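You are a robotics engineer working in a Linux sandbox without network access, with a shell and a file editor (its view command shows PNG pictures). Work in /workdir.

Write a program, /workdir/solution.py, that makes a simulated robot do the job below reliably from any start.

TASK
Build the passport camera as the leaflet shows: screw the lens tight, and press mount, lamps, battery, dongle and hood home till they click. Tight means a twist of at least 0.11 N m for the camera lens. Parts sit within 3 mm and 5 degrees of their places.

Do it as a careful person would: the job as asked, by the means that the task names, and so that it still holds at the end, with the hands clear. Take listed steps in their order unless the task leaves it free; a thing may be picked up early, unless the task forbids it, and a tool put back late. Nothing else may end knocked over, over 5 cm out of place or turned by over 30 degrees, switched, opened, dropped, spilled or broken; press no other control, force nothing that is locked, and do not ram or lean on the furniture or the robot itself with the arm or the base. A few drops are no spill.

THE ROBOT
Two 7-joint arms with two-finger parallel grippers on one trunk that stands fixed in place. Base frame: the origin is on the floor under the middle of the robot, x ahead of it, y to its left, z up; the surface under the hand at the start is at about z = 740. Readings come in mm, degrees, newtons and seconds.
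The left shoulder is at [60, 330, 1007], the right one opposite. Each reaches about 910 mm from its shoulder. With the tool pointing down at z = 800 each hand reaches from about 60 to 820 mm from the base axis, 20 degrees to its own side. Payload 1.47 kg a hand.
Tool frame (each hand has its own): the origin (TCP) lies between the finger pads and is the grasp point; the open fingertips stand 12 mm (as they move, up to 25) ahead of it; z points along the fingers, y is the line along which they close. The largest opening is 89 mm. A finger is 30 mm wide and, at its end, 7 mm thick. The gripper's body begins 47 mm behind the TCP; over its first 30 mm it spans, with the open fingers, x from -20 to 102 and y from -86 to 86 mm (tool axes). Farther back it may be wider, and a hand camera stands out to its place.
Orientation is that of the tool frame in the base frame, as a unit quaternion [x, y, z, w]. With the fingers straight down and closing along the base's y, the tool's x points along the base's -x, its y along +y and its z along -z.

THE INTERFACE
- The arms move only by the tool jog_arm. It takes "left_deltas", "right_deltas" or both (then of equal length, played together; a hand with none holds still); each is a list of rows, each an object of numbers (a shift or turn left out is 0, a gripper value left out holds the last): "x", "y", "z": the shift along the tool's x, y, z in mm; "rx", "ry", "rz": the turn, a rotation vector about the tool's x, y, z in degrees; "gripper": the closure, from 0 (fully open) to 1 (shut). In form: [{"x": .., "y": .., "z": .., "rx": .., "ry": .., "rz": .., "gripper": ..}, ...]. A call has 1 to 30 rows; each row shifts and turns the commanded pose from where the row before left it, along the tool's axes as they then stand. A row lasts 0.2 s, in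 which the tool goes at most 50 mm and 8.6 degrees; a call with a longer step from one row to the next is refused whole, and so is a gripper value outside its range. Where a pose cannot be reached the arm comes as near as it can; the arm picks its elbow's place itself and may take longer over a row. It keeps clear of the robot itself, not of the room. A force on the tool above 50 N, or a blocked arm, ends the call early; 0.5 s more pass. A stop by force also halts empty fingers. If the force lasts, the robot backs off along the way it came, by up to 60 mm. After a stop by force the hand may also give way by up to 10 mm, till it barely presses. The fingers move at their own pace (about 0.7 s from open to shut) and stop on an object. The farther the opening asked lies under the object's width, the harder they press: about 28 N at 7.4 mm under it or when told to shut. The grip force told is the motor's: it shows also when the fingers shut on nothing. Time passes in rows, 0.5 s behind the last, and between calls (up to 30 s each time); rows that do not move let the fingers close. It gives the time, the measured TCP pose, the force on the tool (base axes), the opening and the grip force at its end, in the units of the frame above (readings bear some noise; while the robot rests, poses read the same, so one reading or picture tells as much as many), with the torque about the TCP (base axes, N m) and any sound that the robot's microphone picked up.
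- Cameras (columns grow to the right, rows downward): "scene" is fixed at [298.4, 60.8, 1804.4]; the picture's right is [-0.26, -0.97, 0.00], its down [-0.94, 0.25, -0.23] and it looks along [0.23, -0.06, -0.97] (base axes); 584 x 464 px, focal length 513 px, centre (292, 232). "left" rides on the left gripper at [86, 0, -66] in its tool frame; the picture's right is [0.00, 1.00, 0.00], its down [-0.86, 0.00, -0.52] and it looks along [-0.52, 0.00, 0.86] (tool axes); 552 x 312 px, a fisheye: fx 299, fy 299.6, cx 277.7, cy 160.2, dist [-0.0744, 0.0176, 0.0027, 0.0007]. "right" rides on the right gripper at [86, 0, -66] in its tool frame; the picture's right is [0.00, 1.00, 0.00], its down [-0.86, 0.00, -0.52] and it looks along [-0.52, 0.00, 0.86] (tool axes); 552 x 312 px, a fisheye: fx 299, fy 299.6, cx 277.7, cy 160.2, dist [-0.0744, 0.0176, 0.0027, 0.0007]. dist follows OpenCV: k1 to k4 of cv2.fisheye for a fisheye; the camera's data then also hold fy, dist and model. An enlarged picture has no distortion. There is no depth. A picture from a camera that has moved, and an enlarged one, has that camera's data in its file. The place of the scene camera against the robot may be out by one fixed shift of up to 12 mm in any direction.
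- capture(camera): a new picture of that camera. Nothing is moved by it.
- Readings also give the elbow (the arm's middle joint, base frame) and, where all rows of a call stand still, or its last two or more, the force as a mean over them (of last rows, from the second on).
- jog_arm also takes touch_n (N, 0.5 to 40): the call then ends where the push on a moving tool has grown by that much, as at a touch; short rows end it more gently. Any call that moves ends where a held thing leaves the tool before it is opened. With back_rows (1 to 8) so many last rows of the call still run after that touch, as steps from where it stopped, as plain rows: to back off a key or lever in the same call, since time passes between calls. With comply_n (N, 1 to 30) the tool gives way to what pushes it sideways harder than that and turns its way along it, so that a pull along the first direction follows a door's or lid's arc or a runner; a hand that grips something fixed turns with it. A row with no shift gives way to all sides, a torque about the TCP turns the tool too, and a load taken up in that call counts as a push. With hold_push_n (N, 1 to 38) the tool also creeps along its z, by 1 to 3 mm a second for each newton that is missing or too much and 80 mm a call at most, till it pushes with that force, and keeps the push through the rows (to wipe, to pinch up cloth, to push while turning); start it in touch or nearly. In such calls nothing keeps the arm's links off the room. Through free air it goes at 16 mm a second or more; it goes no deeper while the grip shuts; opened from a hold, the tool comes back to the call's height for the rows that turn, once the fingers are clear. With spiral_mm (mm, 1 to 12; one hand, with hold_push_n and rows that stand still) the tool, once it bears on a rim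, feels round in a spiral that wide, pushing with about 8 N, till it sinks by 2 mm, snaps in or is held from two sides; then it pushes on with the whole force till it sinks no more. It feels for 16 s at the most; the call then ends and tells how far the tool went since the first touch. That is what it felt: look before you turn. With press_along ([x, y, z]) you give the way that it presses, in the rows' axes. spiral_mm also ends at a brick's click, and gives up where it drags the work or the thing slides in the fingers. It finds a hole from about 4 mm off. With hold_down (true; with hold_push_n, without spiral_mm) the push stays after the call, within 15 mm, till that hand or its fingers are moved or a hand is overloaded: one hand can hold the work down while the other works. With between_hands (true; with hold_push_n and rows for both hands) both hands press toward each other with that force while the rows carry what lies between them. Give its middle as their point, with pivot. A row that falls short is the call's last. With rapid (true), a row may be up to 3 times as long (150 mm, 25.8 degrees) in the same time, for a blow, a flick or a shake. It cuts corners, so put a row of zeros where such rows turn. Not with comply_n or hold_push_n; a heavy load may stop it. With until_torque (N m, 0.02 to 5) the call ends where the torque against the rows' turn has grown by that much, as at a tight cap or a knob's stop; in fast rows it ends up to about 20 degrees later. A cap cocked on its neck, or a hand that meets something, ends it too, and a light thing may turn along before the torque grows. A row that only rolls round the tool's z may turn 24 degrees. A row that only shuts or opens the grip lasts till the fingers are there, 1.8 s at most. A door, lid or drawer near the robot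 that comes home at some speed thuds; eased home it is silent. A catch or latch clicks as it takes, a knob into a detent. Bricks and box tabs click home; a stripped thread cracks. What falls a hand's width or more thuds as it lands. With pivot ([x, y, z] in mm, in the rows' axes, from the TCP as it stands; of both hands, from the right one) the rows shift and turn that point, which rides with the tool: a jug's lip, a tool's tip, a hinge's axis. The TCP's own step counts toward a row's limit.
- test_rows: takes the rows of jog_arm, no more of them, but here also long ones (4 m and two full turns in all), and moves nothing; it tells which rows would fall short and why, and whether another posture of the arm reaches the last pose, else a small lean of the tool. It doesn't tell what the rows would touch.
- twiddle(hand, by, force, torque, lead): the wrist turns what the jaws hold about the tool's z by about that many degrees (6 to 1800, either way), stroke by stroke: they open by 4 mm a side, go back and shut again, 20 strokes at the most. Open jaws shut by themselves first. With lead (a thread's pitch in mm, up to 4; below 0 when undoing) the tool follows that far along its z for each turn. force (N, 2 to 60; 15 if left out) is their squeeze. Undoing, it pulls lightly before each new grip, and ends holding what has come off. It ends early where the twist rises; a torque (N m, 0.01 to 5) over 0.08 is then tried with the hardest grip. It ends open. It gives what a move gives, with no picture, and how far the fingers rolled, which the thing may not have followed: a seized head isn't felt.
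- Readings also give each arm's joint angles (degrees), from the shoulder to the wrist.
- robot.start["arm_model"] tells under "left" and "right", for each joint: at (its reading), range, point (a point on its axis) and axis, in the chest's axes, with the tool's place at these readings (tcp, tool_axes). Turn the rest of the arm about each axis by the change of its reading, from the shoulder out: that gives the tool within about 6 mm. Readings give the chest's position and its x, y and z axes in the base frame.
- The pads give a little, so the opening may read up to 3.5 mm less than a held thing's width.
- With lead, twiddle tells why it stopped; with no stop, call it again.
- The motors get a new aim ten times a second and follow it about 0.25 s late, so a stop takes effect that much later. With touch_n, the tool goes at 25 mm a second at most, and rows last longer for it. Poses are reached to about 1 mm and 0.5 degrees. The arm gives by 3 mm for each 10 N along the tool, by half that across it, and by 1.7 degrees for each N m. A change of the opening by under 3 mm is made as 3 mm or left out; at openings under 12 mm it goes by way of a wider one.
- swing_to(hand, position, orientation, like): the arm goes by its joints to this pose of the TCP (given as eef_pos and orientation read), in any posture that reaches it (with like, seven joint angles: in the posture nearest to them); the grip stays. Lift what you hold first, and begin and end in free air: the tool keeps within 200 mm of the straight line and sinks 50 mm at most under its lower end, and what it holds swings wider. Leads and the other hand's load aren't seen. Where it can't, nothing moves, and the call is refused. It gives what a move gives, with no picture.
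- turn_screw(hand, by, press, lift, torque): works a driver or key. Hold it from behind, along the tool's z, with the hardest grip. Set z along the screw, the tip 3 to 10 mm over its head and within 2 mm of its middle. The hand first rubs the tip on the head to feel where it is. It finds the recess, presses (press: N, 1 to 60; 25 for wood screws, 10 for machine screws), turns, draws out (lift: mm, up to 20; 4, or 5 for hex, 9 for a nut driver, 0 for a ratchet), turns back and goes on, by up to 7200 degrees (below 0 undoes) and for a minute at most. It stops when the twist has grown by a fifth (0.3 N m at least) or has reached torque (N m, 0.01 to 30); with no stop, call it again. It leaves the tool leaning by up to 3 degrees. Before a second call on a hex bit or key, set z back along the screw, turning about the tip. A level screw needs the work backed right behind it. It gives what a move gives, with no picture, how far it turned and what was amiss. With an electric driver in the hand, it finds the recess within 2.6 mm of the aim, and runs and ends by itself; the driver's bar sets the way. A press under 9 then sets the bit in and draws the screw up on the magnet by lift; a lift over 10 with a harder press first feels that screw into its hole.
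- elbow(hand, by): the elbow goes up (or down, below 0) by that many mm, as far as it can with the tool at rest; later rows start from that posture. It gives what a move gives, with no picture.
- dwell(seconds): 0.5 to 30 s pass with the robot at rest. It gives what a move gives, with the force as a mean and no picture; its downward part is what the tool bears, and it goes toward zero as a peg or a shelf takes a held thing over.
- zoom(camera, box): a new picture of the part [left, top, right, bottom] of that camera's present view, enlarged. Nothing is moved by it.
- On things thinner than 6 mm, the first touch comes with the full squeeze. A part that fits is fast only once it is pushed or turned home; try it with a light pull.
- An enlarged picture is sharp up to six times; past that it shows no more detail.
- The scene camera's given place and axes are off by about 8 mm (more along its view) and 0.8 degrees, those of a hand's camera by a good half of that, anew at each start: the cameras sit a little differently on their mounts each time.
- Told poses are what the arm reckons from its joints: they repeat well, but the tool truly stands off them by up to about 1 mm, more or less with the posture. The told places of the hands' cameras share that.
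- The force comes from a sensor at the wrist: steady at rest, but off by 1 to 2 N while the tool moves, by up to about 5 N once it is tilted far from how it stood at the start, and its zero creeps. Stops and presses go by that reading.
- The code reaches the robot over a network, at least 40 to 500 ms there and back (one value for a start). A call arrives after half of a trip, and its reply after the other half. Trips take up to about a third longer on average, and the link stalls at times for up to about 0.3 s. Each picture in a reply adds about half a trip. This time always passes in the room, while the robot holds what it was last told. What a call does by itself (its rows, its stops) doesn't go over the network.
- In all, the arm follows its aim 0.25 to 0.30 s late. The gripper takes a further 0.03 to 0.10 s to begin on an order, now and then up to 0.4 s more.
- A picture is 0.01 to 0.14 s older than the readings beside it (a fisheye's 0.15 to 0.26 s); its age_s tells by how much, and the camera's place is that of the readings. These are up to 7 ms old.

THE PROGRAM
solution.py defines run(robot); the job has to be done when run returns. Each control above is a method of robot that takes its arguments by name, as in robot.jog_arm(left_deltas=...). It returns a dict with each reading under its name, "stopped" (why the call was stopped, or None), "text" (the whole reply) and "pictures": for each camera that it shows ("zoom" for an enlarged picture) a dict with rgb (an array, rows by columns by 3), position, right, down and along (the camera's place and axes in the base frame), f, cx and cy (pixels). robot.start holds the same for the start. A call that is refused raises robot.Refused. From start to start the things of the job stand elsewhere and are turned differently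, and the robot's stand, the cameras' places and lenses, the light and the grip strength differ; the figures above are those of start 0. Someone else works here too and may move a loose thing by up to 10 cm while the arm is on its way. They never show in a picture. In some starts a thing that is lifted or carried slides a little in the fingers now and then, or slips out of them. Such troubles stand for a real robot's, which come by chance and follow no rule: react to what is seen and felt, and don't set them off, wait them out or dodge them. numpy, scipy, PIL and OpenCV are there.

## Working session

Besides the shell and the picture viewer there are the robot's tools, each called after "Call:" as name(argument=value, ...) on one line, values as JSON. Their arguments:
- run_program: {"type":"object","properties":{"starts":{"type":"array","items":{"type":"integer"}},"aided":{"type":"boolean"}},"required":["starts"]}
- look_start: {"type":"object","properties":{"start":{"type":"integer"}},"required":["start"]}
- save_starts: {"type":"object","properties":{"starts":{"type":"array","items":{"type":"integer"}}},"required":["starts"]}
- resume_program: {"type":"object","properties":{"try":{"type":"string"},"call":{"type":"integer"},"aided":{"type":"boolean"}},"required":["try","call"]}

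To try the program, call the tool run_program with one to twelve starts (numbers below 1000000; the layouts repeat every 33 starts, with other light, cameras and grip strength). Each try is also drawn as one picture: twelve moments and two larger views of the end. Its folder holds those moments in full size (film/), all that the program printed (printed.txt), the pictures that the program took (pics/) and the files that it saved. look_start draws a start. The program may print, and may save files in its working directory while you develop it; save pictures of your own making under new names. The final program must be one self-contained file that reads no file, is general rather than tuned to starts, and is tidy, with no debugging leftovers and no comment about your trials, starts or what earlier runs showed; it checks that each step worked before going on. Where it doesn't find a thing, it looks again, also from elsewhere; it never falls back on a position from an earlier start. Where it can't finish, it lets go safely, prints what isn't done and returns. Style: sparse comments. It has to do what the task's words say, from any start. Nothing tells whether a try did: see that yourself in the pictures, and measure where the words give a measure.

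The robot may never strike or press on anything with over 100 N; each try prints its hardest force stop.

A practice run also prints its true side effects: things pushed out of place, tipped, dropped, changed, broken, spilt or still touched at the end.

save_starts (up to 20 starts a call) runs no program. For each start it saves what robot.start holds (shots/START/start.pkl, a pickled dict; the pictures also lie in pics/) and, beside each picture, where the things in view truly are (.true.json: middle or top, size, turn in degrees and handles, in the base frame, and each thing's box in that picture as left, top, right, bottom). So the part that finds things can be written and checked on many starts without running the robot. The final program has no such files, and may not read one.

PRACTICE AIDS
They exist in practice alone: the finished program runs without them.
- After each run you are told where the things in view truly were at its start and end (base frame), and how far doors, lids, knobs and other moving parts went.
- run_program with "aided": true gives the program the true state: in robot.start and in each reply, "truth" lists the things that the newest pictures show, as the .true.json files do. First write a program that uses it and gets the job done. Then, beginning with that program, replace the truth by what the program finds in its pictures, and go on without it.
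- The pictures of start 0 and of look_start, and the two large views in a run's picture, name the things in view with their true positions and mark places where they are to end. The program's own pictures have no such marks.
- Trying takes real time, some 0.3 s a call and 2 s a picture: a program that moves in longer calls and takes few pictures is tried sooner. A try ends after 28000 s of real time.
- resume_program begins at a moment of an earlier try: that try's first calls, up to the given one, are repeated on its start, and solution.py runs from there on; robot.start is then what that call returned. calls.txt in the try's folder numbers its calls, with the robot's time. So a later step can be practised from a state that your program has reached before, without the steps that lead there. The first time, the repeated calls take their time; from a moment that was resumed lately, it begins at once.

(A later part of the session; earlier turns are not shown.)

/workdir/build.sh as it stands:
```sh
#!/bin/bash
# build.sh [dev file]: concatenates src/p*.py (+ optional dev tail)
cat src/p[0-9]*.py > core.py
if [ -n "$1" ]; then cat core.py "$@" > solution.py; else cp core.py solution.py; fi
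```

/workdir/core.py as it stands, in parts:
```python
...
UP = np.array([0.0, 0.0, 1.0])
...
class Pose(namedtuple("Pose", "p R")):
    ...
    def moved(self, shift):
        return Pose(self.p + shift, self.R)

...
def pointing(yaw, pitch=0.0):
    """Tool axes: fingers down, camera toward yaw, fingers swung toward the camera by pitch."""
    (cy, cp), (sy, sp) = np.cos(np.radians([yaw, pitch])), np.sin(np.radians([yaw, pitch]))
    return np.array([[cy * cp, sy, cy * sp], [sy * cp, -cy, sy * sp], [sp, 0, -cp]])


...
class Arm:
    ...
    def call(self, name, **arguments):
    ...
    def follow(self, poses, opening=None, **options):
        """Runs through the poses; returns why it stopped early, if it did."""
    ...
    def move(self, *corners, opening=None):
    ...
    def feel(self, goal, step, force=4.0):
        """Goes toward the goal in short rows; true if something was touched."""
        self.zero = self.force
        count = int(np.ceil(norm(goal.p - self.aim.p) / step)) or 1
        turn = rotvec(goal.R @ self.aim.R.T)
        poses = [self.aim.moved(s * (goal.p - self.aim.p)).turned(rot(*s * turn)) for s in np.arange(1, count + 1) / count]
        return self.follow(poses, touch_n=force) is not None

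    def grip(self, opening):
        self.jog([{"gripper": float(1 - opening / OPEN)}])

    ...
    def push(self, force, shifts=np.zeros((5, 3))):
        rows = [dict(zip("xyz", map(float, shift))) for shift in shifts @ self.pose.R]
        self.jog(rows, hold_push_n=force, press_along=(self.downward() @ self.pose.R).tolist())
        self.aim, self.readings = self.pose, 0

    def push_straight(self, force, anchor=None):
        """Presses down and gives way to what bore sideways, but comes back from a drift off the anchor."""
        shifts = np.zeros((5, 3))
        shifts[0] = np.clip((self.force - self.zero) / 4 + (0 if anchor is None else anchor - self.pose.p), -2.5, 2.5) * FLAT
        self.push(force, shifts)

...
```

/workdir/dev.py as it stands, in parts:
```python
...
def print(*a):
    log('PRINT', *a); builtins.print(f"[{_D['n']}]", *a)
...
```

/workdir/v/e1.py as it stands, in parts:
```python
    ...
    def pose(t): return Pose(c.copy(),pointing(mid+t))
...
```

```bash
cd /workdir && cat seg.sh; ./seg.sh 029_start6 360 420 260
```

```text
#!/bin/bash
# seg.sh RUN FROMCALL TOCALL [width]
awk -v a=$2 -v b=$3 '{if (match($0,/#[0-9]+ /)) n=substr($0,RSTART+1,RLENGTH-2)+0} n>=a && n<=b' runs/$1/log.txt | grep -v "capture\|zoom\|fit housing\|g89 =>\|park(\|prepare\|empty_h\|survey()" | sed 's/  */ /g; s/jog_arm //; s/hold_push_n/P/; s/touch_n/T/' | cut -c1-${4:-170}
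 #360 685s R 5r => <638.2,-130.9,856.5 y0 p0> w0.0 F[-0.2, 0.0, -0.1] 
 -> 0 
 ==== DONE dongle TRUE [639.0, -128.0, 788.0] yaw90.0 tilt0 z[766.0, 810.0] want [ 639.9 -129. 766. ] TRUE [684.0, -40.0, 760.0] yaw-90.0 tilt0 z[740.0, 781.0]
 ==== INSTALL lens [-30. 0. 39.] after call 360
 take( lens<538.8,67.8,740.0 yaw0.0 z1.000> (-30.00 0.00 38.60))
 choose -> (Plan(3.5 r <538.8,67.8,779.8 y30 p0> w42 o56 -> <684.2,-10.8,778.6 yaw-15.0 z1.000>) True) 
 #361 688s R 14r g56 => <539.8,68.2,829.3 y30 p-0> w55.8 F[0.0, 0.2, 0.1] 
 examine( R lens<538.8,67.8,740.0 yaw0.0 z1.000>)
 -> False lens<539.1,69.8,739.4 yaw0.0 z1.000>TRUE [538.0, 70.0, 762.0] yaw44.0 tilt0 z[740.0, 784.0]
 choose -> (Plan(3.1 r <539.1,69.8,779.2 y30 p0> w42 o56 -> <684.2,-10.8,778.6 yaw-15.0 z1.000>) True) 
 #363 690s R 3r g56 => <538.7,70.2,829.6 y30 p0> w55.8 F[-0.1, 0.1, -0.1] 
 #364 693s R 14r T=5 => <538.7,69.6,778.6 y30 p0> w55.8 F[-0.1, 0.2, -0.1] 
 #365 695s R 1r g34 => <538.7,69.6,778.8 y30 p0> w41.5 F[0.0, 0.0, 0.0] 
 -> (Plan(3.1 r <539.1,69.8,779.2 y30 p0> w42 o56 -> <684.2,-10.8,778.6 yaw-15.0 z1.000>) True) 
 insert( R <684.2,-10.8,778.6 yaw-15.0 z1.000> (-30.00 0.00 38.60))
 #366 698s R 13r => <683.7,-10.2,833.6 y16 p-0> w41.5 F[-0.1, 0.1, -1.3] 
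 sight( R (-30.00 0.00 38.60))
 fit lens moved [-0.3 -0.1 0. ] turn [-0.1 -0.4 -0. ] share 0.74
 fit mount moved [-0.2 0.2 0. ] turn [-0. -0. -0.1] share 0.90
 -> <683.5,-10.4,776.4 yaw-14.7 z1.000> hold <0.1,0.0,39.4 y30 p-0> at <683.8,-10.3,794.2 yaw-14.8 z1.000> TRUE [683.0, -10.0, 817.0] yaw29.0 tilt0 z[795.0, 839.0] housing <683.9,-40.6,740.0 yaw-89.7 z1.000> TRUE [684.0, -40.0, 760.0] yaw-90.0 tilt0 z[740.0, 7
 #368 699s R 2r => <683.7,-10.3,828.1 y16 p-0> w41.5 F[-0.2, 0.2, -1.2] 
 #369 701s R 7r T=4.00 => <683.9,-10.3,820.3 y16 p-0> w41.5 F[0.2, 0.1, -0.2] 7 : TOUCH
 #370 702s R 1r g48 => <683.8,-10.3,820.3 y16 p-1> w49.0 F[-0.1, 0.1, -0.1] 
 #371 704s R 6r => <683.9,-10.2,863.3 y16 p-0> w49.0 F[-0.1, 0.1, -0.1] 
 press( lens (-30.00 0.00 38.60))
 #372 705s R 3r g29 => <684.2,-10.6,872.9 y15 p0> w28.9 F[-0.3, 0.2, 0.1] 
 #374 706s R 2r => <684.2,-11.1,858.4 y15 p0> w28.9 F[-0.1, 0.1, -0.1] 
 #375 709s R 11r T=4.00 => <684.3,-10.8,850.2 y15 p-0> w28.9 F[-0.4, -0.1, 0.5] 9 : TOUCH
 #376 710s R 5r P=5 => <683.8,-11.2,850.0 y15 p0> w29.2 F[0.6, 0.9, 5.0] 
 #377 712s R 5r P=2 => <684.0,-11.1,850.1 y15 p0> w29.2 F[-0.9, -0.4, 3.2] 
 #378 713s R 5r => <683.6,-11.1,873.5 y15 p0> w28.9 F[-0.3, 0.1, 0.1] 
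 -> 2.62 
 screw( (-30.00 0.00 38.60))
 #379 716s R 9r g56 => <684.4,-10.8,859.7 y-18 p-0> w56.1 F[-0.3, 0.1, -0.1] 
 fit lens moved [-0.1 0.4 2.6] turn [-0. -0. 0.] share 0.80
 #381 717s R 2r => <683.5,-10.7,855.7 y-18 p0> w56.1 F[-0.2, 0.2, 0.1] 
 #382 720s R 13r T=5 => <683.4,-11.0,809.1 y-18 p-0> w56.1 F[-0.2, 0.1, -0.1] 
 #383 721s R 2r g54 => <683.4,-10.9,810.1 y-18 p-0> w52.7 F[-0.1, 0.0, 0.0] 
 #384 722s R 1r g0 => <683.6,-10.0,810.2 y-18 p-0> w41.5 F[0.7, 2.5, 1.6] 
 #385 723s R 1r g54 => <683.4,-10.8,809.9 y-18 p-0> w54.4 F[0.0, 0.2, 0.0] 
 #386 727s R 16r g54 => <683.5,-9.6,809.6 y72 p0> w54.4 F[-0.2, 0.2, -0.2] 
 #387 729s R 1r g0 => <684.0,-9.9,809.8 y72 p0> w41.5 F[-0.1, 0.3, -0.1] 
 #388 730s R 1r g54 => <684.0,-10.0,809.8 y72 p0> w54.4 F[-0.2, 0.2, -0.1] 
 #389 731s R 2r g54 => <684.0,-10.0,809.8 y72 p0> w54.4 F[-0.1, 0.2, -0.1] 
 #390 759s R twiddle by=600 force=3 torque=0.18 lead=1.00 => <683.8,-10.5,809.0 y-138 p-0> w41.5 F[-0.5, 0.5, -0.1] J[ 36 60 -18 53 16 69 159] heard: pop | fingers rolled: 570.0 | strokes: 4 | stopped: it has come off its thread and is still held
 #391 760s R 1r g60 => <683.9,-10.5,809.1 y-138 p-0> w60.5 F[-0.3, 0.2, -0.2] J[ 36 60 -18 53 16 69 159] heard: snap
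 #392 763s R 13r => <683.4,-10.9,808.4 y-69 p0> w60.5 F[-0.1, 0.3, -0.1] 
 #393 769s R 24r g54 => <683.6,-10.5,810.9 y72 p0> w54.4 F[0.0, 0.2, -0.1] 
 #394 806s R twiddle by=600 force=3 torque=0.18 lead=1.00 => <683.7,-10.0,810.7 y-22 p-0> w61.9 F[-0.2, 0.4, -0.1] J[27 59 0 53 0 68 49] fingers rolled: 495.0 | strokes: 5 | stopped: the twist at the wrist rose to the torque asked for
 #395 807s R 1r g60 => <683.7,-10.0,810.7 y-22 p-0> w59.2 F[-0.2, 0.3, 0.0] 
 #396 811s R 17r g54 => <683.3,-10.2,810.4 y72 p-0> w54.1 F[-0.1, 0.3, 0.0] 
 #397 823s R twiddle by=600 force=3 torque=0.18 lead=1.00 => <684.0,-10.3,811.0 y67 p-0> w61.9 F[-0.2, 0.2, 0.0] J[ 20 60 14 53 -13 69 -34] fingers rolled: 1.0 | strokes: 2 | stopped: the twist at the wrist rose to the torque asked for
 #398 823s R 1r g60 => <684.0,-10.3,811.0 y67 p-0> w58.8 F[-0.3, 0.3, -0.1] 
 #399 825s R 6r => <683.8,-10.7,866.2 y67 p-0> w58.8 F[-0.2, 0.2, 0.0] 
 -> True 
 press( lens (-30.00 0.00 38.60))
 #400 827s R 8r g29 => <683.7,-10.4,872.2 y45 p-0> w28.9 F[-0.1, 0.3, 0.1] 
 #402 828s R 2r => <684.7,-10.1,857.7 y45 p-0> w28.9 F[-0.2, 0.4, -0.1] 
 #403 831s R 11r T=4.00 => <685.0,-10.6,847.1 y45 p-0> w28.9 F[-0.4, 0.2, 0.7] 11 : TOUCH
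 #404 833s R 5r P=5 => <684.8,-10.7,846.9 y45 p0> w29.2 F[0.6, 0.9, 5.3] 
 #405 834s R 5r P=2 => <685.0,-10.7,847.0 y45 p0> w29.2 F[-0.8, -0.2, 2.9] 
 #406 836s R 5r => <684.5,-10.1,870.1 y45 p-0> w28.9 F[0.0, 0.3, -0.1] 
 -> 0 
 ==== DONE lens TRUE [684.0, -10.0, 800.0] yaw28.0 tilt0 z[778.0, 822.0] want [684.6 -10.7 778.6] TRUE [684.0, -40.0, 760.0] yaw-90.0 tilt0 z[740.0, 781.0]
 ==== INSTALL hood [-30. 0. 75.] after call 406
 take( hood<833.6,273.4,740.0 yaw0.0 z1.000> (-30.00 0.00 75))
 choose -> (Plan(5.2 l <834.0,273.4,776.4 y0 p22> w51.6 o66 -> <684.6,-10.7,815.0 yaw-30.0 z1.000>) True) 
 #407 842s R 28r => <330.3,-531.4,959.6 y-30 p0> w28.9 F[-0.1, 0.4, -0.1] 
 #408 848s L 25r g66 => <834.2,273.6,826.1 y0 p22> w66.0 F[-1.0, -0.8, -0.9] 
 examine( L hood<833.6,273.4,740.0 yaw0.0 z1.000>)
 -> False hood<833.2,272.2,739.9 yaw-0.0 z1.000>TRUE [833.0, 272.0, 752.0] yaw-152.0 tilt0 z[740.0, 764.0]
 choose -> (Plan(4.1 l <833.6,272.2,776.3 y0 p22> w51.6 o66 -> <684.6,-10.7,815.0 yaw-30.0 z1.000>) True) 
 #410 849s L 2r g66 => <834.4,272.5,826.7 y0 p22> w66.0 F[-0.9, -0.5, -0.8] 
 #411 852s L 14r T=5 => <833.5,271.9,775.5 y0 p22> w66.0 F[-0.9, -0.7, -0.8] 
 #412 854s L 1r g44 => <833.6,271.9,775.8 y0 p22> w52.0 F[-0.8, -0.6, -0.6] 
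 -> (Plan(4.1 l <833.6,272.2,776.3 y0 p22> w51.6 o66 -> <684.6,-10.7,815.0 yaw-30.0 z1.000>) True) 
 insert( L <684.6,-10.7,815.0 yaw-30.0 z1.000> (-30.00 0.00 75))
 #413 858s L 17r => <685.0,-10.3,869.3 y-30 p22> w51.7 F[-0.7, -0.8, -1.2] 
 sight( L (-30.00 0.00 75))
 fit hood moved [ 0. 0. -0.2] turn [ 0. 0. -0.] share 0.89
 fit lens moved [ 0. 0. -0.1] turn [ 0. -0. -0.] share 0.58
 -> <683.1,-10.9,814.3 yaw-30.1 z1.000> hold <-13.8,-0.0,33.4 y0 p22> at <684.9,-10.1,833.1 yaw-30.1 z1.000> TRUE [684.0, -10.0, 846.0] yaw173.0 tilt0 z[833.0, 858.0] housing <683.1,-41.0,740.0 yaw-89.9 z1.000> TRUE [684.0, -40.0, 760.0] yaw-90.0 tilt0 z[740.0
 #415 859s L 2r => <682.8,-10.6,865.5 y-30 p22> w51.7 F[-0.7, -0.7, -1.2] 
 #416 862s L 14r T=4.00 => <683.9,-11.3,851.6 y-30 p22> w51.7 F[-0.8, -0.4, -0.3] 13 : TOUCH
 #417 864s L 5r P=5 => <683.5,-11.1,851.4 y-30 p22> w51.7 F[0.5, -0.2, 5.3] 
 #418 866s L 5r P=8 => <683.6,-11.0,851.4 y-30 p22> w51.7 F[-0.2, -0.7, 7.5] 
 #419 867s L 5r P=14 => <683.9,-11.1,851.1 y-30 p23> w51.7 F[-1.9, -0.1, 14.2] 
 #420 869s L 5r P=20 => <683.8,-10.6,850.2 y-30 p24> w51.7 F[0.0, 0.3, 19.3] heard: snap
```

```bash
cd /workdir && ./seg.sh 030_start6 360 440 230; for i in 031 032 033 034; do echo $i; cat runs/${i}_start6/printed.txt | cut -c1-220; done; ls v/*.py
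```

```text
 #361 688s R 14r g56 => <539.7,68.4,829.4 y30 p-0> w55.8 F[0.0, 0.2, 0.0] 
 examine( R lens<538.8,67.8,740.0 yaw0.0 z1.000>)
 -> False lens<538.7,70.0,739.4 yaw0.0 z1.000>TRUE [538.0, 70.0, 762.0] yaw44.0 tilt0 z[740.0, 784.0]
 choose -> (Plan(3.1 r <538.7,70.0,779.2 y30 p0> w42 o56 -> <684.2,-10.8,778.6 yaw-15.0 z1.000>) True) 
 #363 690s R 3r g56 => <538.3,70.1,829.9 y30 p0> w55.8 F[0.0, 0.1, -0.1] 
 #364 693s R 14r T=5 => <538.5,69.9,778.0 y30 p0> w55.8 F[0.0, 0.0, -0.1] 
 #365 695s R 1r g34 => <538.6,69.9,778.2 y30 p0> w42.2 F[0.1, 0.2, 0.2] 
 -> (Plan(3.1 r <538.7,70.0,779.2 y30 p0> w42 o56 -> <684.2,-10.8,778.6 yaw-15.0 z1.000>) True) 
 insert( R <684.2,-10.8,778.6 yaw-15.0 z1.000> (-30.00 0.00 38.60))
 #366 698s R 13r => <683.8,-11.8,833.9 y15 p0> w42.2 F[0.0, 0.1, -1.1] 
 sight( R (-30.00 0.00 38.60))
 fit lens moved [-0. -0. -0.2] turn [-0.1 -0.4 -0. ] share 0.77
 fit mount moved [ 0. -0. -0.] turn [ 0. 0. -0.] share 0.86
 -> <684.6,-10.5,777.7 yaw-15.2 z1.000> hold <0.1,0.0,39.1 y30 p-0> at <683.9,-11.9,794.8 yaw-15.3 z1.000> TRUE [683.0, -11.0, 818.0] yaw29.0 tilt0 z[796.0, 840.0] housing <684.7,-40.5,740.0 yaw-89.7 z1.000> TRUE [684.0, -40.0, 76
 #368 699s R 2r => <684.8,-11.4,829.1 y15 p-0> w42.2 F[-0.1, 0.2, -1.2] 
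 #369 701s R 7r T=4.00 => <684.8,-10.3,822.3 y15 p-0> w41.5 F[0.2, 0.5, -1.5] heard: pop | 7 : TOUCH
 #370 703s R 5r P=4 => <684.3,-10.4,821.1 y15 p-0> w41.5 F[0.2, 0.4, 4.1] 
 #371 710s R 30r P=4 => <684.3,-10.3,821.1 y15 p-0> w41.5 F[0.5, 0.0, 2.8] 
 #372 712s R 1r g48 => <684.1,-10.4,821.1 y15 p-0> w49.0 F[0.0, 0.1, -0.3] 
 #373 713s R 6r => <683.8,-10.7,860.9 y15 p-0> w49.0 F[-0.1, 0.1, -0.2] 
 press( lens (-30.00 0.00 38.60))
 #374 714s R 3r g29 => <684.6,-10.5,873.1 y15 p-0> w28.9 F[-0.2, 0.2, -0.1] 
 #376 716s R 2r => <685.1,-11.8,857.4 y15 p0> w28.9 F[-0.2, 0.1, -0.1] 
 #377 718s R 11r T=4.00 => <685.2,-11.1,851.6 y15 p0> w28.9 F[-0.4, 0.0, 0.7] 8 : TOUCH
 #378 719s R 5r P=5 => <684.4,-11.1,851.3 y15 p0> w29.2 F[0.0, 0.0, 5.1] 
 #379 721s R 5r P=10 => <684.3,-11.3,851.2 y15 p1> w29.2 F[-0.1, 0.2, 9.5] 
 #380 722s R 5r P=18 => <684.0,-11.4,850.8 y15 p1> w29.9 F[-0.1, 0.2, 17.9] 
 #381 725s R 5r P=24 => <684.2,-11.4,849.9 y15 p2> w27.2 F[0.4, -0.2, 24.7] 
 #382 726s R 5r P=28 => <684.2,-11.4,849.8 y15 p2> w27.5 F[-1.9, -1.1, 29.5] 
 #383 728s R 5r P=32 => <684.1,-11.6,849.8 y15 p2> w27.9 F[-0.1, -0.6, 33.3] 
 #384 729s R 5r P=35 => <684.1,-11.5,849.7 y15 p2> w28.6 F[-2.2, -1.5, 37.1] 
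 #385 731s R 5r P=38 => <684.7,-11.4,850.4 y15 p2> w25.8 F[-2.1, -0.9, 4.2] 5 : the arm was blocked
 #386 732s R 5r P=38 => <684.4,-11.6,850.1 y15 p2> w29.2 F[-0.6, 0.0, 0.5] 1 : the held thing left the tool
 #387 734s R 5r P=2 => <684.7,-11.6,850.0 y15 p2> w29.2 F[-1.1, -0.3, 3.0] 
 #388 735s R 5r => <684.5,-12.2,873.6 y15 p2> w29.2 F[-0.1, 0.2, -0.2] 
 -> 2.52 
 #389 738s R 13r g29 => <684.0,-10.5,872.5 y72 p0> w29.2 F[-0.1, 0.2, -0.1] 
 fit lens moved [0. 0.2 2.4] turn [ 0. -0. 0.] share 0.76
 #391 742s R 14r g29 => <685.3,-9.4,856.6 y147 p-0> w29.2 F[-0.2, 0.3, 0.0] 
 #392 744s R 10r T=4.00 => <685.5,-9.2,850.2 y147 p-0> w29.2 F[-0.2, 0.1, 0.9] 9 : TOUCH
 #393 746s R 5r P=5 => <684.9,-10.0,850.0 y147 p-0> w29.2 F[-1.2, -0.4, 5.2] 
 #394 748s R 5r P=18 => <683.8,-11.7,849.1 y147 p-0> w29.6 F[-0.4, -0.8, 16.4] 
 #395 750s R 6r P=18 until_torque=0.20 => <682.7,-10.1,849.8 y87 p0> w25.5 F[-2.6, 0.2, 17.4] 
 height 2.5 moment [-0.13, 0.16, -0.02]
 #396 752s R 6r P=18 until_torque=0.20 => <683.9,-9.5,849.3 y27 p1> w25.5 F[-1.5, 1.1, 17.2] 
 height 2.5 moment [-0.03, 0.17, -0.02]
 #397 753s R 6r P=18 until_torque=0.20 => <684.6,-9.4,849.2 y-33 p0> w26.5 F[1.3, 1.7, 17.5] 
 height 2.5 moment [0.07, 0.06, -0.01]
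 #398 755s R 6r P=18 until_torque=0.20 => <685.2,-9.9,849.0 y-93 p-0> w25.8 F[-0.1, 1.0, 18.6] 
 height 2.5 moment [-0.18, 0.05, -0.02]
 #399 757s R 5r P=2 => <685.9,-9.9,849.6 y-93 p-0> w24.8 F[0.6, 1.0, 3.3] 
 #400 757s R 2r => <685.6,-9.6,854.1 y-93 p-0> w28.9 F[0.0, 0.1, 0.0] 1 : the held thing left the tool
 #401 758s R 2r => <685.6,-9.9,858.0 y-93 p0> w28.9 F[-0.1, 0.4, -0.2] 
 #402 765s R 30r g29 => <686.5,-10.2,857.3 y106 p0> w28.9 F[-0.4, -0.1, -0.2] 
 #403 767s R 8r => <686.3,-9.5,857.7 y147 p-0> w28.9 F[-0.2, 0.4, -0.2] 
 #404 770s R 10r T=4.00 => <686.1,-9.6,849.5 y147 p-0> w28.9 F[-0.4, 0.2, 0.7] 10 : TOUCH
 #405 771s R 5r P=5 => <686.0,-9.6,849.5 y147 p-0> w28.9 F[-0.1, 0.1, 5.8] 
 #406 774s R 5r P=18 => <685.0,-11.1,849.0 y147 p-1> w28.6 F[-1.0, -1.3, 19.7] 
 #407 776s R 6r P=18 until_torque=0.20 => <683.8,-11.0,849.4 y87 p1> w24.5 F[-3.2, -0.8, 16.7] 
 height 2.0 moment [-0.11, 0.24, 0.01]
 #408 778s R 6r P=18 until_torque=0.20 => <684.0,-10.0,849.1 y27 p1> w25.2 F[-5.2, -2.0, 18.5] 
 height 2.0 moment [-0.12, 0.17, -0.02]
 #409 780s R 6r P=18 until_torque=0.20 => <683.9,-9.7,848.2 y-33 p1> w29.9 F[-3.6, -0.6, 17.5] 
 height 2.0 moment [-0.17, 0.12, -0.02]
 #410 782s R 6r P=18 until_torque=0.20 => <684.4,-9.2,848.4 y-93 p-1> w29.6 F[-2.6, 0.0, 16.7] 
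 height 2.0 moment [-0.08, 0.15, -0.03]
 #411 784s R 5r P=2 => <685.9,-9.4,848.7 y-93 p-0> w28.9 F[0.4, 1.5, 3.7] 
 #412 785s R 2r => <685.5,-9.5,853.8 y-93 p-0> w28.9 F[-0.3, 0.3, 0.0] 
 #413 792s R 30r g29 => <686.3,-9.8,857.0 y106 p0> w28.9 F[0.0, 0.2, 0.1] 
 #414 794s R 8r => <685.4,-9.8,857.7 y147 p-0> w28.9 F[-0.1, 0.4, 0.0] 
 #415 796s R 10r T=4.00 => <685.8,-9.5,848.6 y147 p-0> w28.9 F[-0.5, 0.3, 0.9] 9 : TOUCH
 #416 798s R 5r P=5 => <685.8,-9.6,848.5 y147 p0> w28.9 F[0.5, 1.3, 4.8] 
 #417 800s R 5r P=18 => <684.6,-11.1,848.2 y147 p-0> w28.6 F[-0.5, -1.1, 17.9] 
 #418 802s R 6r P=18 until_torque=0.20 => <683.8,-10.9,848.3 y87 p1> w26.5 F[-2.6, -1.4, 18.4] 
 height 1.0 moment [-0.18, 0.12, 0.0]
 #419 804s R 6r P=18 until_torque=0.20 => <683.7,-9.6,848.1 y27 p0> w26.5 F[-3.7, -1.0, 17.7] 
 height 1.0 moment [-0.18, 0.08, -0.01]
 #420 805s R 6r P=18 until_torque=0.20 => <684.0,-9.5,847.9 y-33 p0> w26.9 F[-1.1, 0.4, 17.3] 
 height 1.0 moment [-0.18, 0.09, -0.02]
 #421 807s R 6r P=18 until_torque=0.20 => <684.9,-9.2,848.0 y-93 p-0> w26.5 F[-0.5, 1.1, 17.3] 
 height 1.0 moment [-0.1, 0.04, -0.03]
 #422 808s R 5r P=2 => <686.0,-9.2,848.3 y-93 p0> w25.2 F[-0.6, 1.1, 3.9] 
 #423 809s R 2r => <685.5,-10.8,853.4 y-93 p0> w29.2 F[-0.3, 0.3, -0.3] 2 : the held thing left the tool
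 #424 810s R 2r => <686.2,-9.0,856.3 y-93 p0> w29.2 F[-0.2, 0.4, -0.3] 
 #425 817s R 30r g29 => <686.3,-9.1,856.0 y106 p-0> w29.2 F[-0.2, 0.4, 0.0] 
 #426 819s R 8r => <685.7,-8.9,856.6 y147 p-0> w29.2 F[-0.1, 0.3, -0.1] 
 #427 822s R 10r T=4.00 => <685.8,-9.8,848.1 y147 p-0> w29.6 F[-0.3, 0.1, 0.7] 10 : TOUCH
 #428 823s R 5r P=5 => <685.7,-9.8,848.0 y147 p-0> w29.6 F[0.3, 0.0, 4.6] 
 #429 825s R 5r P=18 => <684.3,-11.7,848.2 y147 p-1> w24.5 F[-5.0, -3.1, 19.2] 
 #430 828s R 6r P=18 until_torque=0.20 => <683.7,-10.6,848.0 y87 p0> w24.1 F[-4.5, -1.8, 17.8] 
 height 0.5 moment [-0.1, 0.3, -0.02]
 #431 830s R 6r P=18 until_torque=0.20 => <684.0,-9.9,847.7 y27 p1> w25.5 F[-2.7, 0.0, 18.2] 
 height 0.5 moment [-0.04, 0.15, -0.04]
 #432 832s R 6r P=18 until_torque=0.20 => <684.0,-9.7,847.5 y-33 p1> w25.5 F[-3.9, -0.4, 18.9] 
 height 0.5 moment [-0.22, 0.24, -0.03]
 #433 834s R 6r P=18 until_torque=0.20 => <683.7,-9.2,846.7 y-93 p-1> w30.9 F[-3.5, 0.7, 17.8] 
 height 0.5 moment [-0.05, 0.13, -0.04]
 #434 835s R 5r P=2 => <683.8,-10.2,847.4 y-93 p-0> w29.6 F[-0.7, -0.3, 0.5] 1 : the held thing left the tool
 #435 836s R 2r => <683.6,-9.5,854.8 y-93 p-0> w29.6 F[-0.1, 0.3, -0.1] 
 #436 842s R 30r g29 => <684.0,-9.5,855.3 y106 p0> w29.6 F[-0.2, 0.3, -0.1] 
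 #437 844s R 8r => <683.5,-9.3,855.1 y147 p-0> w29.6 F[0.0, 0.1, 0.1] 
 #438 847s R 9r T=4.00 => <684.6,-9.7,847.3 y147 p-0> w29.6 F[-0.3, 0.3, 0.8] 9 : TOUCH
 #439 848s R 5r P=5 => <684.6,-9.7,847.2 y147 p-0> w29.6 F[-0.4, 0.7, 5.4] 
 #440 850s R 5r P=18 => <683.8,-11.0,846.5 y147 p-1> w30.3 F[-3.5, -1.8, 20.0] 
031
grip [683.9 -10.  810.7] 41.5 [-0.1  0.   0.1] [] None [('mount', [770.0, 784.0], 0), ('a lens', [781.0, 825.0], 0)]
open [683.9 -10.  810.7] 53.7 [-0.1  0.2  0. ] [] None [('mount', [770.0, 784.0], 0), ('a lens', [781.0, 825.0], 0)]
grip [684.  -10.  810.8] 41.5 [0.  0.4 0. ] [] None [('mount', [770.0, 784.0], 0), ('a lens', [781.0, 825.0], 0)]
up [683.9 -10.  811. ] 41.5 [-0.1  0.3  0. ] [] None [('mount', [770.0, 784.0], 0), ('a lens', [782.0, 826.0], 0)]
up [683.7 -10.3 812.2] 41.5 [-0.5 -0.2 -1.6] [] None [('mount', [771.0, 785.0], 0), ('a lens', [783.0, 827.0], 0)]
up [683.7 -10.3 812.5] 41.5 [-0.2  0.1 -1.8] [] None [('mount', [772.0, 786.0], 0), ('a lens', [783.0, 827.0], 0)]
up [683.6 -10.3 813.9] 41.5 [-0.1  0.3 -1.9] [] None [('mount', [773.0, 787.0], 0), ('a lens', [785.0, 829.0], 0)]
up [683.7 -10.3 815.3] 41.5 [ 0.   0.3 -1.9] [] None [('mount', [775.0, 789.0], 0), ('a lens', [786.0, 830.0], 0)]
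cap [683.7 -10.3 815.3] 41.5 [ 0.   0.3 -1.9] [] None [('mount', [775.0, 789.0], 0), ('a lens', [786.0, 830.0], 0)]
push [684.  -10.3 812. ] 41.5 [-3.5 -1.7  5. ] [] None [('mount', [771.0, 785.0], 0), ('a lens', [783.0, 827.0], 0)]
push [684.1 -10.2 811.8] 41.5 [-9.3 -4.7 15.3] [] None [('mount', [771.0, 785.0], 0), ('a lens', [783.0, 827.0], 0)]
push [685.4  -9.3 809.8] 41.5 [-11.8  -7.1  23.4] [] None [('mount', [770.0, 786.0], 2), ('a lens', [781.0, 827.0], 2)]
push [685.1  -9.5 811. ] 41.5 [ 0.  -0.6  2.8] [] None [('mount', [771.0, 787.0], 2), ('a lens', [782.0, 828.0], 2)]
open [684.1  -9.6 808.9] 54.4 [0.  0.3 0. ] [] None [('mount', [771.0, 785.0], 0), ('a lens', [783.0, 827.0], 0)]
032
10 [684.1 -10.4 851.2] 28.9 [-0.2 -0.1  9.3] {} [('mount', [771.0, 785.0], 0), ('a lens', [783.0, 827.0], 0)]
18 [683.8 -10.5 850.8] 29.6 [-0.4 -0.3 18.1] {} [('mount', [771.0, 785.0], 0), ('a lens', [782.0, 827.0], 0)]
24 [684.  -11.4 849.7] 27.2 [-1.3 -0.5 24.3] {} [('mount', [770.0, 784.0], 0), ('a lens', [781.0, 825.0], 0)]
28 [684.1 -10.9 849.6] 27.9 [-2.6 -1.5 29.9] {} [('mount', [770.0, 784.0], 0), ('a lens', [781.0, 825.0], 0)]
32 [683.9 -10.9 849.5] 27.9 [-0.8 -1.4 33.7] {} [('mount', [770.0, 784.0], 0), ('a lens', [781.0, 825.0], 0)]
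end [685.1 -10.2 875.1] 28.9 [-0.2  0.3 -0.2] {} [('mount', [770.0, 784.0], 0), ('a lens', [781.0, 825.0], 0)]
033
grip [683.2 -10.4 810.4] 41.5 [-0.2  0.3  0. ] [] None [('r board', [766.0, 777.0], 0, -90.0), ('mount', [770.0, 784.0], 0, -89.0)]
up [683.3 -10.5 811.8] 41.5 [-0.2  0.3 -1.5] [] None [('r board', [766.0, 777.0], 0, -90.0), ('mount', [772.0, 786.0], 0, -90.0)]
up [683.1 -10.3 813.3] 41.5 [-0.4  0.3 -1.9] [] None [('r board', [766.0, 777.0], 0, -90.0), ('mount', [773.0, 787.0], 0, -90.0)]
up [683.2 -10.6 814.5] 41.5 [-0.3  0.4 -1.8] [] None [('r board', [766.0, 777.0], 0, -90.0), ('mount', [774.0, 788.0], 0, -90.0)]
cap [683.6 -10.5 840. ] 41.5 [-0.3  0.5 -1.9] [] None [('r board', [766.0, 777.0], 0, -90.0), ('mount', [800.0, 814.0], 0, -90.0)]
[{'name': 'sensor board', 'centre': [684.0, -10.0, 772.0], 'size': [52.0, 52.0, 12.0], 'yaw': -90.0, 'tilt': 0, 'foot_top_z': [766.0, 777.0]}, {'name': 'lens mount', 'centre': [685.0, -10.0, 807.0], 'size': [52.0, 52.0, 
034
10 [682.5 -10.4 811.6] 41.5 [0.1 0.1 8.8] {} [('mount', [684.0, -10.0, 778.0], 0, -90.0)]
18 [682.9 -10.5 811.3] 41.5 [-1.9 -0.8 17. ] {} [('mount', [684.0, -10.0, 778.0], 1, -90.0)]
24 [682.2 -10.8 811. ] 41.5 [-0.3 -0.3 22.4] {} [('mount', [684.0, -10.0, 778.0], 1, -90.0)]
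open [682.5 -10.6 811.7] 45.6 [-0.2  0.3  0. ] {} [('mount', [684.0, -10.0, 778.0], 0, -90.0)]
10 [683.6 -10.4 802.8] 42.5 [-1.4 -0.6 11.2] {} [('mount', [684.0, -10.0, 778.0], 0, -90.0)]
18 [683.2 -11.1 802.4] 42.5 [-0.1  0.4 17.8] {} [('mount', [684.0, -10.0, 778.0], 1, -90.0)]
24 [682.9 -11.2 802. ] 44.9 [-0.9 -0.3  1.5] {'snap': 1} [('mount', [684.0, -10.0, 777.0], 0, -90.0)]
end [683.1 -11.1 855.4] 44.9 [ 0.   0.3 -0.1] {'snap': 1} [('mount', [684.0, -10.0, 777.0], 0, -90.0)]
v/drop.py
v/e1.py
v/exp.py
v/expA.py
v/res.py
v/x1.py
```

```bash
cd /workdir && python t40.py lens 2>&1 | tail -50; cat t40.py
```

```text
017_start1 86 p-0 2.5 2.6  released 
017_start4 94 p-0 3.0 3.0  released 
017_start5 97 p0 2.4 2.4  released 
017_start7 95 p-0 2.4 2.4  released SETBACK in park: no clear way there
018_start5 366 p0 2.6 2.6 2.6  released -> 0.79
018_start8 377 p1 3.0 3.0 3.1  released SETBACK in screw: the left hand did not get there
019_start10 456 p0 2.7 2.7 2.7  released -> 3.02
019_start11 422 p-1   released -> 2.92
019_start4 339 p-0 3.0 3.0 3.0  released -> 2.32
019_start8 362 p-0   released -> 3.42
020_start12 294 p0   released SETBACK in press: the right hand did not get there
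020_start14 387 p1   released -> 2.72
020_start15 348 p0   released -> 3.22
020_start16 369 p0   released -> 3.68
020_start17 401 p0 6.0 6.0 6.0 5.9 6.0  E -> 1.82
020_start17 415 p0   released -> 1.82
020_start18 307 p0 5.5 5.4 5.4 5.4 5.4  E -> 2.82
020_start18 321 p-0   released -> 2.82
020_start19 403 p-0 5.4 5.4 2.8 2.8 2.9  released -> 2.92
023_start0 802 p0   released -> 2.82
024_start13 919 p0   released -> 3.02
024_start16 774 p0 4.0 4.0 4.0 4.0 4.0  E SETBACK in press: the lens is not in its seat
024_start16 788 p-0 4.0 4.1 4.0 4.0 4.1  E released SETBACK in press: the lens is not in its seat
024_start16 843 p0   released SETBACK in press: the lens is not in its seat
024_start16 885 p-0 13.7 13.7 13.9 13.8 13.9  E -> 0.32
024_start16 899 p-0 11.7 11.7 10.9 10.8 10.9  E -> 0.32
024_start16 913 p1   released -> 0.32
024_start7 804 p-0   released -> 3.32
025_start1 392 p0   released -> 2.82
025_start2 353 p0   released -> 2.92
025_start3 321 p0   released -> 2.62
025_start5 428 p0   released -> 3.62
029_start12 394 p-0 3.1 3.1  released -> 2.82
029_start14 355 p-0   released -> 2.62
029_start16 442 p-0   released -> 4.02
029_start5 382 p-0   released -> 3.62
029_start6 366 p-0   released -> 2.62
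029_start9 344 p0   released -> 2.62
030_start6 366 p0 4.3 4.3  released -> 2.52
import glob,re,sys
kind=sys.argv[1]
for f in sorted(glob.glob('runs/*/log.txt')):
    if int(f[5:8])<15: continue
    L=open(f).read().split('\n'); cur=None; last=None
    for i,l in enumerate(L):
        m=re.search(r'==== INSTALL (\w+)',l)
        if m: cur=m[1]
        m=re.search(r'#(\d+) .*=> <([-\d.]+),([-\d.]+),([-\d.]+) y(-?\d+) p(-?\d+)>',l)
        if m: last=float(m[4]); pitch=m[6]; n=m[1]
        m=re.search(r'-> <[-\d.]+,[-\d.]+,([-\d.]+) .* hold .* at <[-\d.]+,[-\d.]+,([-\d.]+) ',l)
        if m and cur==kind:
            home=last-(float(m[2])-float(m[1])); hs=[]; res=''
            for k in L[i+1:i+16]:
                mm=re.search(r'hold_push_n=(\d+).*=> <([-\d.]+),([-\d.]+),([-\d.]+)',k)
                if mm: hs.append(f"{float(mm[4])-home:.1f}")
                if 'enclosed' in k: res+=' E'
                if re.search(r' 1r g\d',k): res+=' released'; break
                if 'sight(' in k: break
            fin=next((k.strip() for k in L[i:] if re.match(r'\s*-> [-\d.]+ *$',k) or 'SETBACK' in k),'')
            print(f[5:-8],n,'p'+pitch,' '.join(hs),res,fin[:50])
```

```bash
cd /workdir && ./seg.sh 024_start16 786 802 200; echo; ./seg.sh 024_start16 840 860 200; echo; ./seg.sh 029_start16 488 502 200; grep -l "pop" runs/0[12]*/log.txt
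```

```text
 #786 1720s L 3r => <634.4,-60.6,823.7 y-45 p-0> w42.0 F[-1.4, 1.8, -0.4] 
 -> False 
 #787 1721s L 2r => <635.0,-60.7,833.7 y-45 p-0> w42.0 F[-1.5, 1.7, -0.4] 
 #788 1722s L 2r => <635.0,-60.6,833.5 y-45 p-0> w42.0 F[-1.6, 1.8, -0.5] 
 sight( L (-30.00 0.00 38.60))
 fit lens moved [ 0.2 -0.2 -0. ] turn [-0. -0.1 0. ] share 0.70
 fit lens moved [ 0.2 -0.1 -0.1] turn [ 0.1 -0.2 0. ] share 0.71
 fit lens moved [ 0.2 -0.1 -0.1] turn [ 0.2 -0.2 0. ] share 0.72
 fit mount moved [-0.1 0.1 0. ] turn [-0. 0. -0.1] share 0.98
 -> <634.1,-60.2,778.7 yaw0.0 z1.000> hold <-0.7,0.0,39.2 y-45 p-0> at <634.3,-60.0,794.3 yaw0.0 z1.000> TRUE [634.0, -60.0, 816.0] yaw61.0 tilt0 z[794.0, 838.0] housing <634.3,-90.3,740.0 yaw-89.8 z1
 #790 1723s L 2r => <634.6,-61.0,830.3 y-45 p-0> w42.0 F[-1.5, 1.8, -0.2] 
 #791 1726s L 7r T=4.00 => <634.7,-60.6,821.2 y-45 p-0> w42.0 F[-1.6, 1.8, -1.1] heard: pop | 7 : TOUCH
 #792 1727s L 5r P=5 => <634.4,-60.8,821.9 y-45 p-0> w42.0 F[-1.4, 2.2, 5.3] 
 #793 1729s L 5r P=4 => <634.1,-60.8,822.0 y-45 p-0> w42.0 F[-0.5, 1.7, 3.2] 
 #794 1735s L 30r P=4 => <634.4,-60.5,821.9 y-45 p-0> w42.0 F[-2.0, 1.8, 4.5] 
 #795 1737s L 5r P=8 => <634.3,-60.4,821.9 y-45 p-0> w42.0 F[-1.8, 1.8, 7.5] 
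 #796 1739s L 5r P=2 => <634.2,-60.4,822.0 y-45 p-0> w42.0 F[-1.4, 1.5, 1.4] 
 enclosed(L)
 #797 1740s L 2r => <634.3,-60.4,823.8 y-45 p-0> w42.0 F[-1.6, 1.9, -1.1] 
 #798 1741s L 3r => <633.7,-61.7,824.6 y-45 p-0> w42.0 F[0.8, 3.6, -1.3] 
 #799 1742s L 3r => <635.3,-60.5,823.9 y-45 p-0> w42.0 F[-4.0, 0.3, -1.2] 
 #800 1743s L 3r => <634.8,-61.1,824.2 y-45 p-0> w42.0 F[-1.6, 1.8, -1.0] 
 -> True 
 #801 1744s L 1r g49 => <634.8,-61.2,824.5 y-45 p-0> w48.9 F[-1.5, 2.0, 0.6] 
 #802 1746s L 5r => <635.0,-61.0,864.0 y-45 p-0> w48.9 F[-1.6, 1.8, 0.5] 
 press( lens (-30.00 0.00 38.60))

 #840 1873s R 14r g56 => <634.4,-60.1,871.0 y15 p0> w56.4 F[0.9, -0.5, 0.3] 
 #841 1876s R 14r T=5 => <634.9,-60.0,821.4 y15 p0> w56.4 F[1.0, 0.0, 0.5] 
 #842 1878s R 1r g34 => <634.9,-59.9,821.6 y15 p0> w41.1 F[0.5, -0.3, 0.3] 
 -> (Plan(2.1 r <634.6,-60.3,821.3 y15 p0> w42 o56 -> <636.1,-61.1,778.6 yaw-0.4 z1.000>) True) cpu34.2
 insert( R <636.1,-61.1,778.6 yaw-0.4 z1.000> (-30.00 0.00 38.60))
 !! MOVED camera housing [634.0, -90.0, 760.0] yaw-90.0 -> [631.0, -91.0, 760.0] yaw-89.0 tilt0
 !! MOVED lens filter [634.0, -60.0, 783.0] yaw31.0 -> [635.0, -61.0, 797.0] yaw32.0 tilt180
 !! MOVED lens mount [633.0, -60.0, 777.0] yaw-90.0 -> [635.0, -61.0, 791.0] yaw-89.0 tilt0
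 #843 1879s R 3r => <636.6,-60.9,835.4 y15 p0> w41.1 F[0.7, -0.5, -1.6] heard: pop
 sight( R (-30.00 0.00 38.60))
 fit lens moved [-0.1 -0. 0.2] turn [ 0.1 -0.2 0. ] share 0.64
 fit lens moved [-0.1 0. 0.2] turn [ 0.3 -0.2 0. ] share 0.65
 fit lens moved [-0.1 0.1 0.2] turn [ 0.3 -0.2 -0. ] share 0.64
 fit mount moved [-0.2 0.4 0. ] turn [-0. -0. -0.1] share 0.25
 -> <630.8,-61.4,778.5 yaw-0.3 z1.000> hold <-0.5,0.0,39.9 y16 p-0> at <636.2,-61.2,795.5 yaw-0.4 z1.000> TRUE [635.0, -61.0, 817.0] yaw60.0 tilt0 z[795.0, 839.0] housing <631.6,-91.4,740.0 yaw-88.5 z
 #845 1881s R 2r => <631.9,-61.1,831.1 y15 p-0> w41.1 F[0.8, -0.2, -1.2] 
 #846 1883s R 7r T=4.00 => <631.6,-61.3,822.8 y15 p-0> w41.1 F[1.3, -0.6, -0.6] 
 #847 1884s R 1r g48 => <631.6,-61.3,823.0 y15 p-0> w47.7 F[0.8, -0.4, 0.4] 
 #848 1885s R 5r => <631.3,-61.0,864.2 y15 p-0> w47.7 F[0.8, -0.4, 0.4] 
 press( lens (-30.00 0.00 38.60))
 #849 1886s R 3r g29 => <630.9,-61.2,873.3 y15 p0> w28.8 F[0.6, -0.3, 0.3] 
 #851 1888s R 2r => <631.2,-61.0,858.5 y15 p0> w28.8 F[0.7, -0.3, 0.2] 
 #852 1890s R 11r T=4.00 => <631.7,-60.8,852.6 y15 p0> w28.8 F[0.6, -0.6, 1.4] 6 : TOUCH
 #853 1891s R 5r P=5 => <631.2,-61.3,852.5 y15 p0> w28.8 F[0.7, -0.4, 4.3] 
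 #854 1898s R 30r P=4 => <630.9,-61.3,852.6 y15 p-0> w28.8 F[0.2, -0.9, 4.5] 
 #855 1899s R 5r P=10 => <630.9,-61.3,852.4 y15 p0> w28.8 F[-0.6, -0.7, 10.5] 
 #856 1901s R 5r P=18 => <630.2,-61.9,851.2 y15 p1> w29.7 F[-0.1, -1.2, 16.8] heard: snap
 #857 1902s R 5r P=2 => <630.5,-61.6,851.5 y15 p0> w28.8 F[0.3, -0.4, 3.1] 
 #858 1904s R 5r => <630.1,-61.9,875.5 y15 p-0> w28.8 F[0.4, -0.7, 0.6] 
 SETBACK in press: the lens is not in its seat
 PRINT Looking again: the lens is not in its seat
 #859 1906s R 5r => <629.9,-61.8,901.1 y15 p-0> w28.8 F[0.3, -0.6, 0.6] 
 #860 1911s R 23r => <329.2,-530.3,959.5 y-30 p0> w28.8 F[0.8, -0.2, 0.2] 

 #488 1072s L 1r g44 => <773.2,237.8,775.8 y-15 p14> w51.6 F[-1.0, 1.4, 0.7] 
 -> (Plan(3.2 l <774.7,238.2,775.6 y-15 p14> w51.6 o66 -> <634.9,-60.2,815.0 yaw-30.0 z1.000>) True) 
 insert( L <634.9,-60.2,815.0 yaw-30.0 z1.000> (-30.00 0.00 75))
 #489 1076s L 18r => <632.0,-60.1,869.3 y-45 p14> w51.6 F[-0.9, 1.4, 0.3] 
 sight( L (-30.00 0.00 75))
 fit hood moved [ 0.1 -0. 0.2] turn [ 0.4 0.4 -0. ] share 0.91
 fit lens moved [-0.1 0.1 -0.1] turn [-0. -0. -0.] share 0.55
 -> <635.0,-60.3,814.9 yaw-30.0 z1.000> hold <-7.5,-0.0,34.6 y-15 p14> at <632.6,-60.7,833.9 yaw-30.0 z1.000> TRUE [632.0, -60.0, 845.0] yaw-11.0 tilt0 z[833.0, 858.0] housing <635.0,-90.4,740.0 yaw-9
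 #491 1077s L 2r => <632.2,-59.6,865.1 y-45 p14> w51.6 F[-0.9, 1.3, 0.5] 
 #492 1079s L 13r T=4.00 => <632.2,-59.7,858.0 y-45 p14> w51.6 F[-0.8, 1.1, 0.2] heard: pop | 8 : TOUCH
 #493 1081s L 5r P=5 => <632.5,-59.2,852.1 y-45 p14> w51.6 F[2.3, -0.6, 2.6] heard: snap
 #494 1082s L 5r P=8 => <632.5,-59.3,851.8 y-45 p15> w51.6 F[1.5, 0.0, 6.9] 
 #495 1084s L 5r P=14 => <632.9,-59.2,851.5 y-45 p15> w51.6 F[-0.9, 0.8, 14.1] 
 #496 1086s L 5r P=20 => <632.9,-59.3,851.4 y-45 p16> w51.6 F[-1.0, 1.2, 19.7] 
 #497 1087s L 5r P=2 => <633.2,-59.5,851.7 y-45 p15> w51.6 F[-0.6, 1.0, 3.8] 
 #498 1088s L 1r g59 => <632.1,-59.2,848.6 y-45 p14> w58.8 F[-1.0, 1.2, 0.5] 
 #499 1090s L 5r => <632.4,-59.0,878.0 y-45 p14> w58.8 F[-1.0, 1.2, 0.4] 
 press( hood (-30.00 0.00 75))
 #500 1096s L 27r => <329.9,530.2,957.4 y30 p0> w58.8 F[-1.0, 0.9, 0.4] 
 #501 1101s R 23r g40 => <634.2,-59.8,887.6 y30 p-0> w39.9 F[0.2, -0.4, 0.6] 
runs/012_start0/log.txt
runs/012_start1/log.txt
runs/012_start2/log.txt
runs/012_start3/log.txt
runs/013_start1/log.txt
runs/014_start1/log.txt
runs/016_start1/log.txt
runs/017_start1/log.txt
runs/017_start4/log.txt
runs/017_start5/log.txt
runs/017_start7/log.txt
runs/018_start5/log.txt
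runs/018_start8/log.txt
runs/019_start4/log.txt
runs/020_start12/log.txt
runs/020_start14/log.txt
runs/020_start15/log.txt
runs/020_start16/log.txt
runs/020_start19/log.txt
runs/024_start13/log.txt
runs/024_start16/log.txt
runs/024_start7/log.txt
runs/025_start1/log.txt
runs/029_start16/log.txt
runs/029_start6/log.txt
```

```bash
cd /workdir && cat > v/expB.py <<'E'


def run(robot):
    arm = Arm(robot, "right", Counter())
    def st(tag):
        r = arm.call('dwell', seconds=0.5)
        print(tag, np.round(arm.pose.p, 1), arm.width, arm.force, dict(arm.sounds), [(t['name'][5:], t['centre'], t['tilt'], t['yaw']) for t in r.get('truth', []) if t['name'] in ('lens mount',)])
    c = np.array([683.6, -10.4, 810.4])
    arm.move(Pose(c + 62 * UP, pointing(0)), opening=47)
    arm.move(Pose(c + 45 * UP, pointing(0)))
    arm.feel(Pose(c, arm.aim.R), 4, 5)
    st('beside')
    arm.feel(Pose(c - 15 * UP, arm.aim.R), 1.5)
    arm.push(5)
    anchor = arm.pose.p
    for f in (10, 18, 24, 30, 35):
        arm.push_straight(f, anchor)
        st(f)
        if arm.sounds: break
    arm.push(2)
    arm.move(Pose(c, pointing(0)), opening=54)
    st('up')
    arm.grip(0)
    for i in range(3):
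        arm.follow([arm.aim.moved(1.2 * UP)])
        st('pull')
    arm.follow([arm.aim.moved(-3 * UP)])
    arm.grip(54)
    st('open')
E
./build.sh v/expB.py
```

```text
(no output)
```

Call:
resume_program(try="030_start6", call=388, aided=true)

```text
start 6: the program ran to its end; ended at 771 s after 27 calls; force stops 0; side effects: none; picture: runs/035_start6/film.png
truly, at the start (base frame, mm): camera housing middle [684.0, -40.0, 760.0], turned -90.0 degrees; sensor board middle [626.0, 175.0, 756.0], turned -77.0 degrees; lens filter middle [424.0, 161.0, 745.0], turned 13.0 degrees; lens mount middle [725.0, 289.0, 747.0], turned -70.0 degrees; camera lens middle [538.0, 70.0, 762.0], turned 44.0 degrees; lens hood middle [833.0, 272.0, 752.0], turned -152.0 degrees; iris emitter middle [789.0, -99.0, 750.0], turned -22.0 degrees; flash pod middle [535.0, -149.0, 750.0], turned -25.0 degrees; flash pod middle [665.0, -236.0, 750.0], turned -12.0 degrees; flash pod middle [593.0, -405.0, 750.0], turned 87.0 degrees; iris emitter middle [742.0, -248.0, 750.0], turned 12.0 degrees; flash pod middle [782.0, -203.0, 750.0], turned 177.0 degrees; flash pod middle [661.0, -395.0, 750.0], turned -94.0 degrees; flash pod middle [762.0, -444.0, 750.0], turned -41.0 degrees; camera battery middle [546.0, -31.0, 751.0], turned -19.0 degrees; signing dongle middle [556.0, -321.0, 746.0], turned -37.0 degrees
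truly, at the end (base frame, mm): camera housing middle [684.0, -40.0, 760.0], turned -90.0 degrees; sensor board middle [684.0, -10.0, 772.0], turned -90.0 degrees; lens mount middle [684.0, -10.0, 777.0], turned -90.0 degrees; camera lens middle [684.0, -10.0, 804.0], turned 31.0 degrees; lens hood middle [833.0, 272.0, 752.0], turned -152.0 degrees; iris emitter middle [684.0, -70.0, 777.0], turned -22.0 degrees; flash pod middle [726.0, -52.0, 777.0], turned 2.0 degrees; flash pod middle [642.0, 32.0, 777.0], turned 131.0 degrees; iris emitter middle [684.0, 50.0, 777.0], turned 42.0 degrees; flash pod middle [744.0, -10.0, 777.0], turned -169.0 degrees; flash pod middle [642.0, -52.0, 777.0], turned -65.0 degrees; flash pod middle [726.0, 32.0, 777.0], turned 5.0 degrees; camera battery middle [714.0, -128.0, 777.0], turned -90.0 degrees; signing dongle middle [639.0, -128.0, 788.0], turned 90.0 degrees; leaflet middle [926.0, -39.0, 873.0], turned -92.0 degrees; board rest middle [616.0, 217.0, 745.0], turned -77.0 degrees
beside [683.7 -10.1 810.5] 47.3 [-0.1  0.2 -0.1] {} [('mount', [684.0, -10.0, 777.0], 0, -90.0)]
10 [683.3 -10.3 800.7] 47.6 [ 0.2 -0.1 10.5] {} [('mount', [684.0, -10.0, 777.0], 0, -90.0)]
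18 [683.5 -10.9 800.7] 44.9 [ 0.2 -0.8 18.3] {} [('mount', [684.0, -10.0, 777.0], 0, -90.0)]
24 [683.4 -10.7 800.5] 45.6 [-1.4 -2.  24.9] {'snap': 1} [('mount', [684.0, -10.0, 777.0], 0, -90.0)]
up [683.1 -10.2 809.3] 53.7 [0.  0.2 0. ] {'snap': 1} [('mount', [684.0, -10.0, 777.0], 0, -90.0)]
pull [683.1 -10.3 809.7] 42.2 [ 0.1  0.4 -2.6] {'snap': 1} [('mount', [684.0, -10.0, 777.0], 0, -90.0)]
pull [682.6 -10.2 811.9] 42.2 [-0.1  0.3 -1.1] {'snap': 1} [('mount', [684.0, -10.0, 777.0], 0, -90.0)]
pull [682.7 -10.3 812.6] 42.2 [-0.1  0.3 -1.1] {'snap': 1} [('mount', [684.0, -10.0, 777.0], 0, -90.0)]
open [682.8 -10.4 810.2] 54.4 [0.  0.2 0. ] {'snap': 1} [('mount', [684.0, -10.0, 777.0], 0, -90.0)]
```

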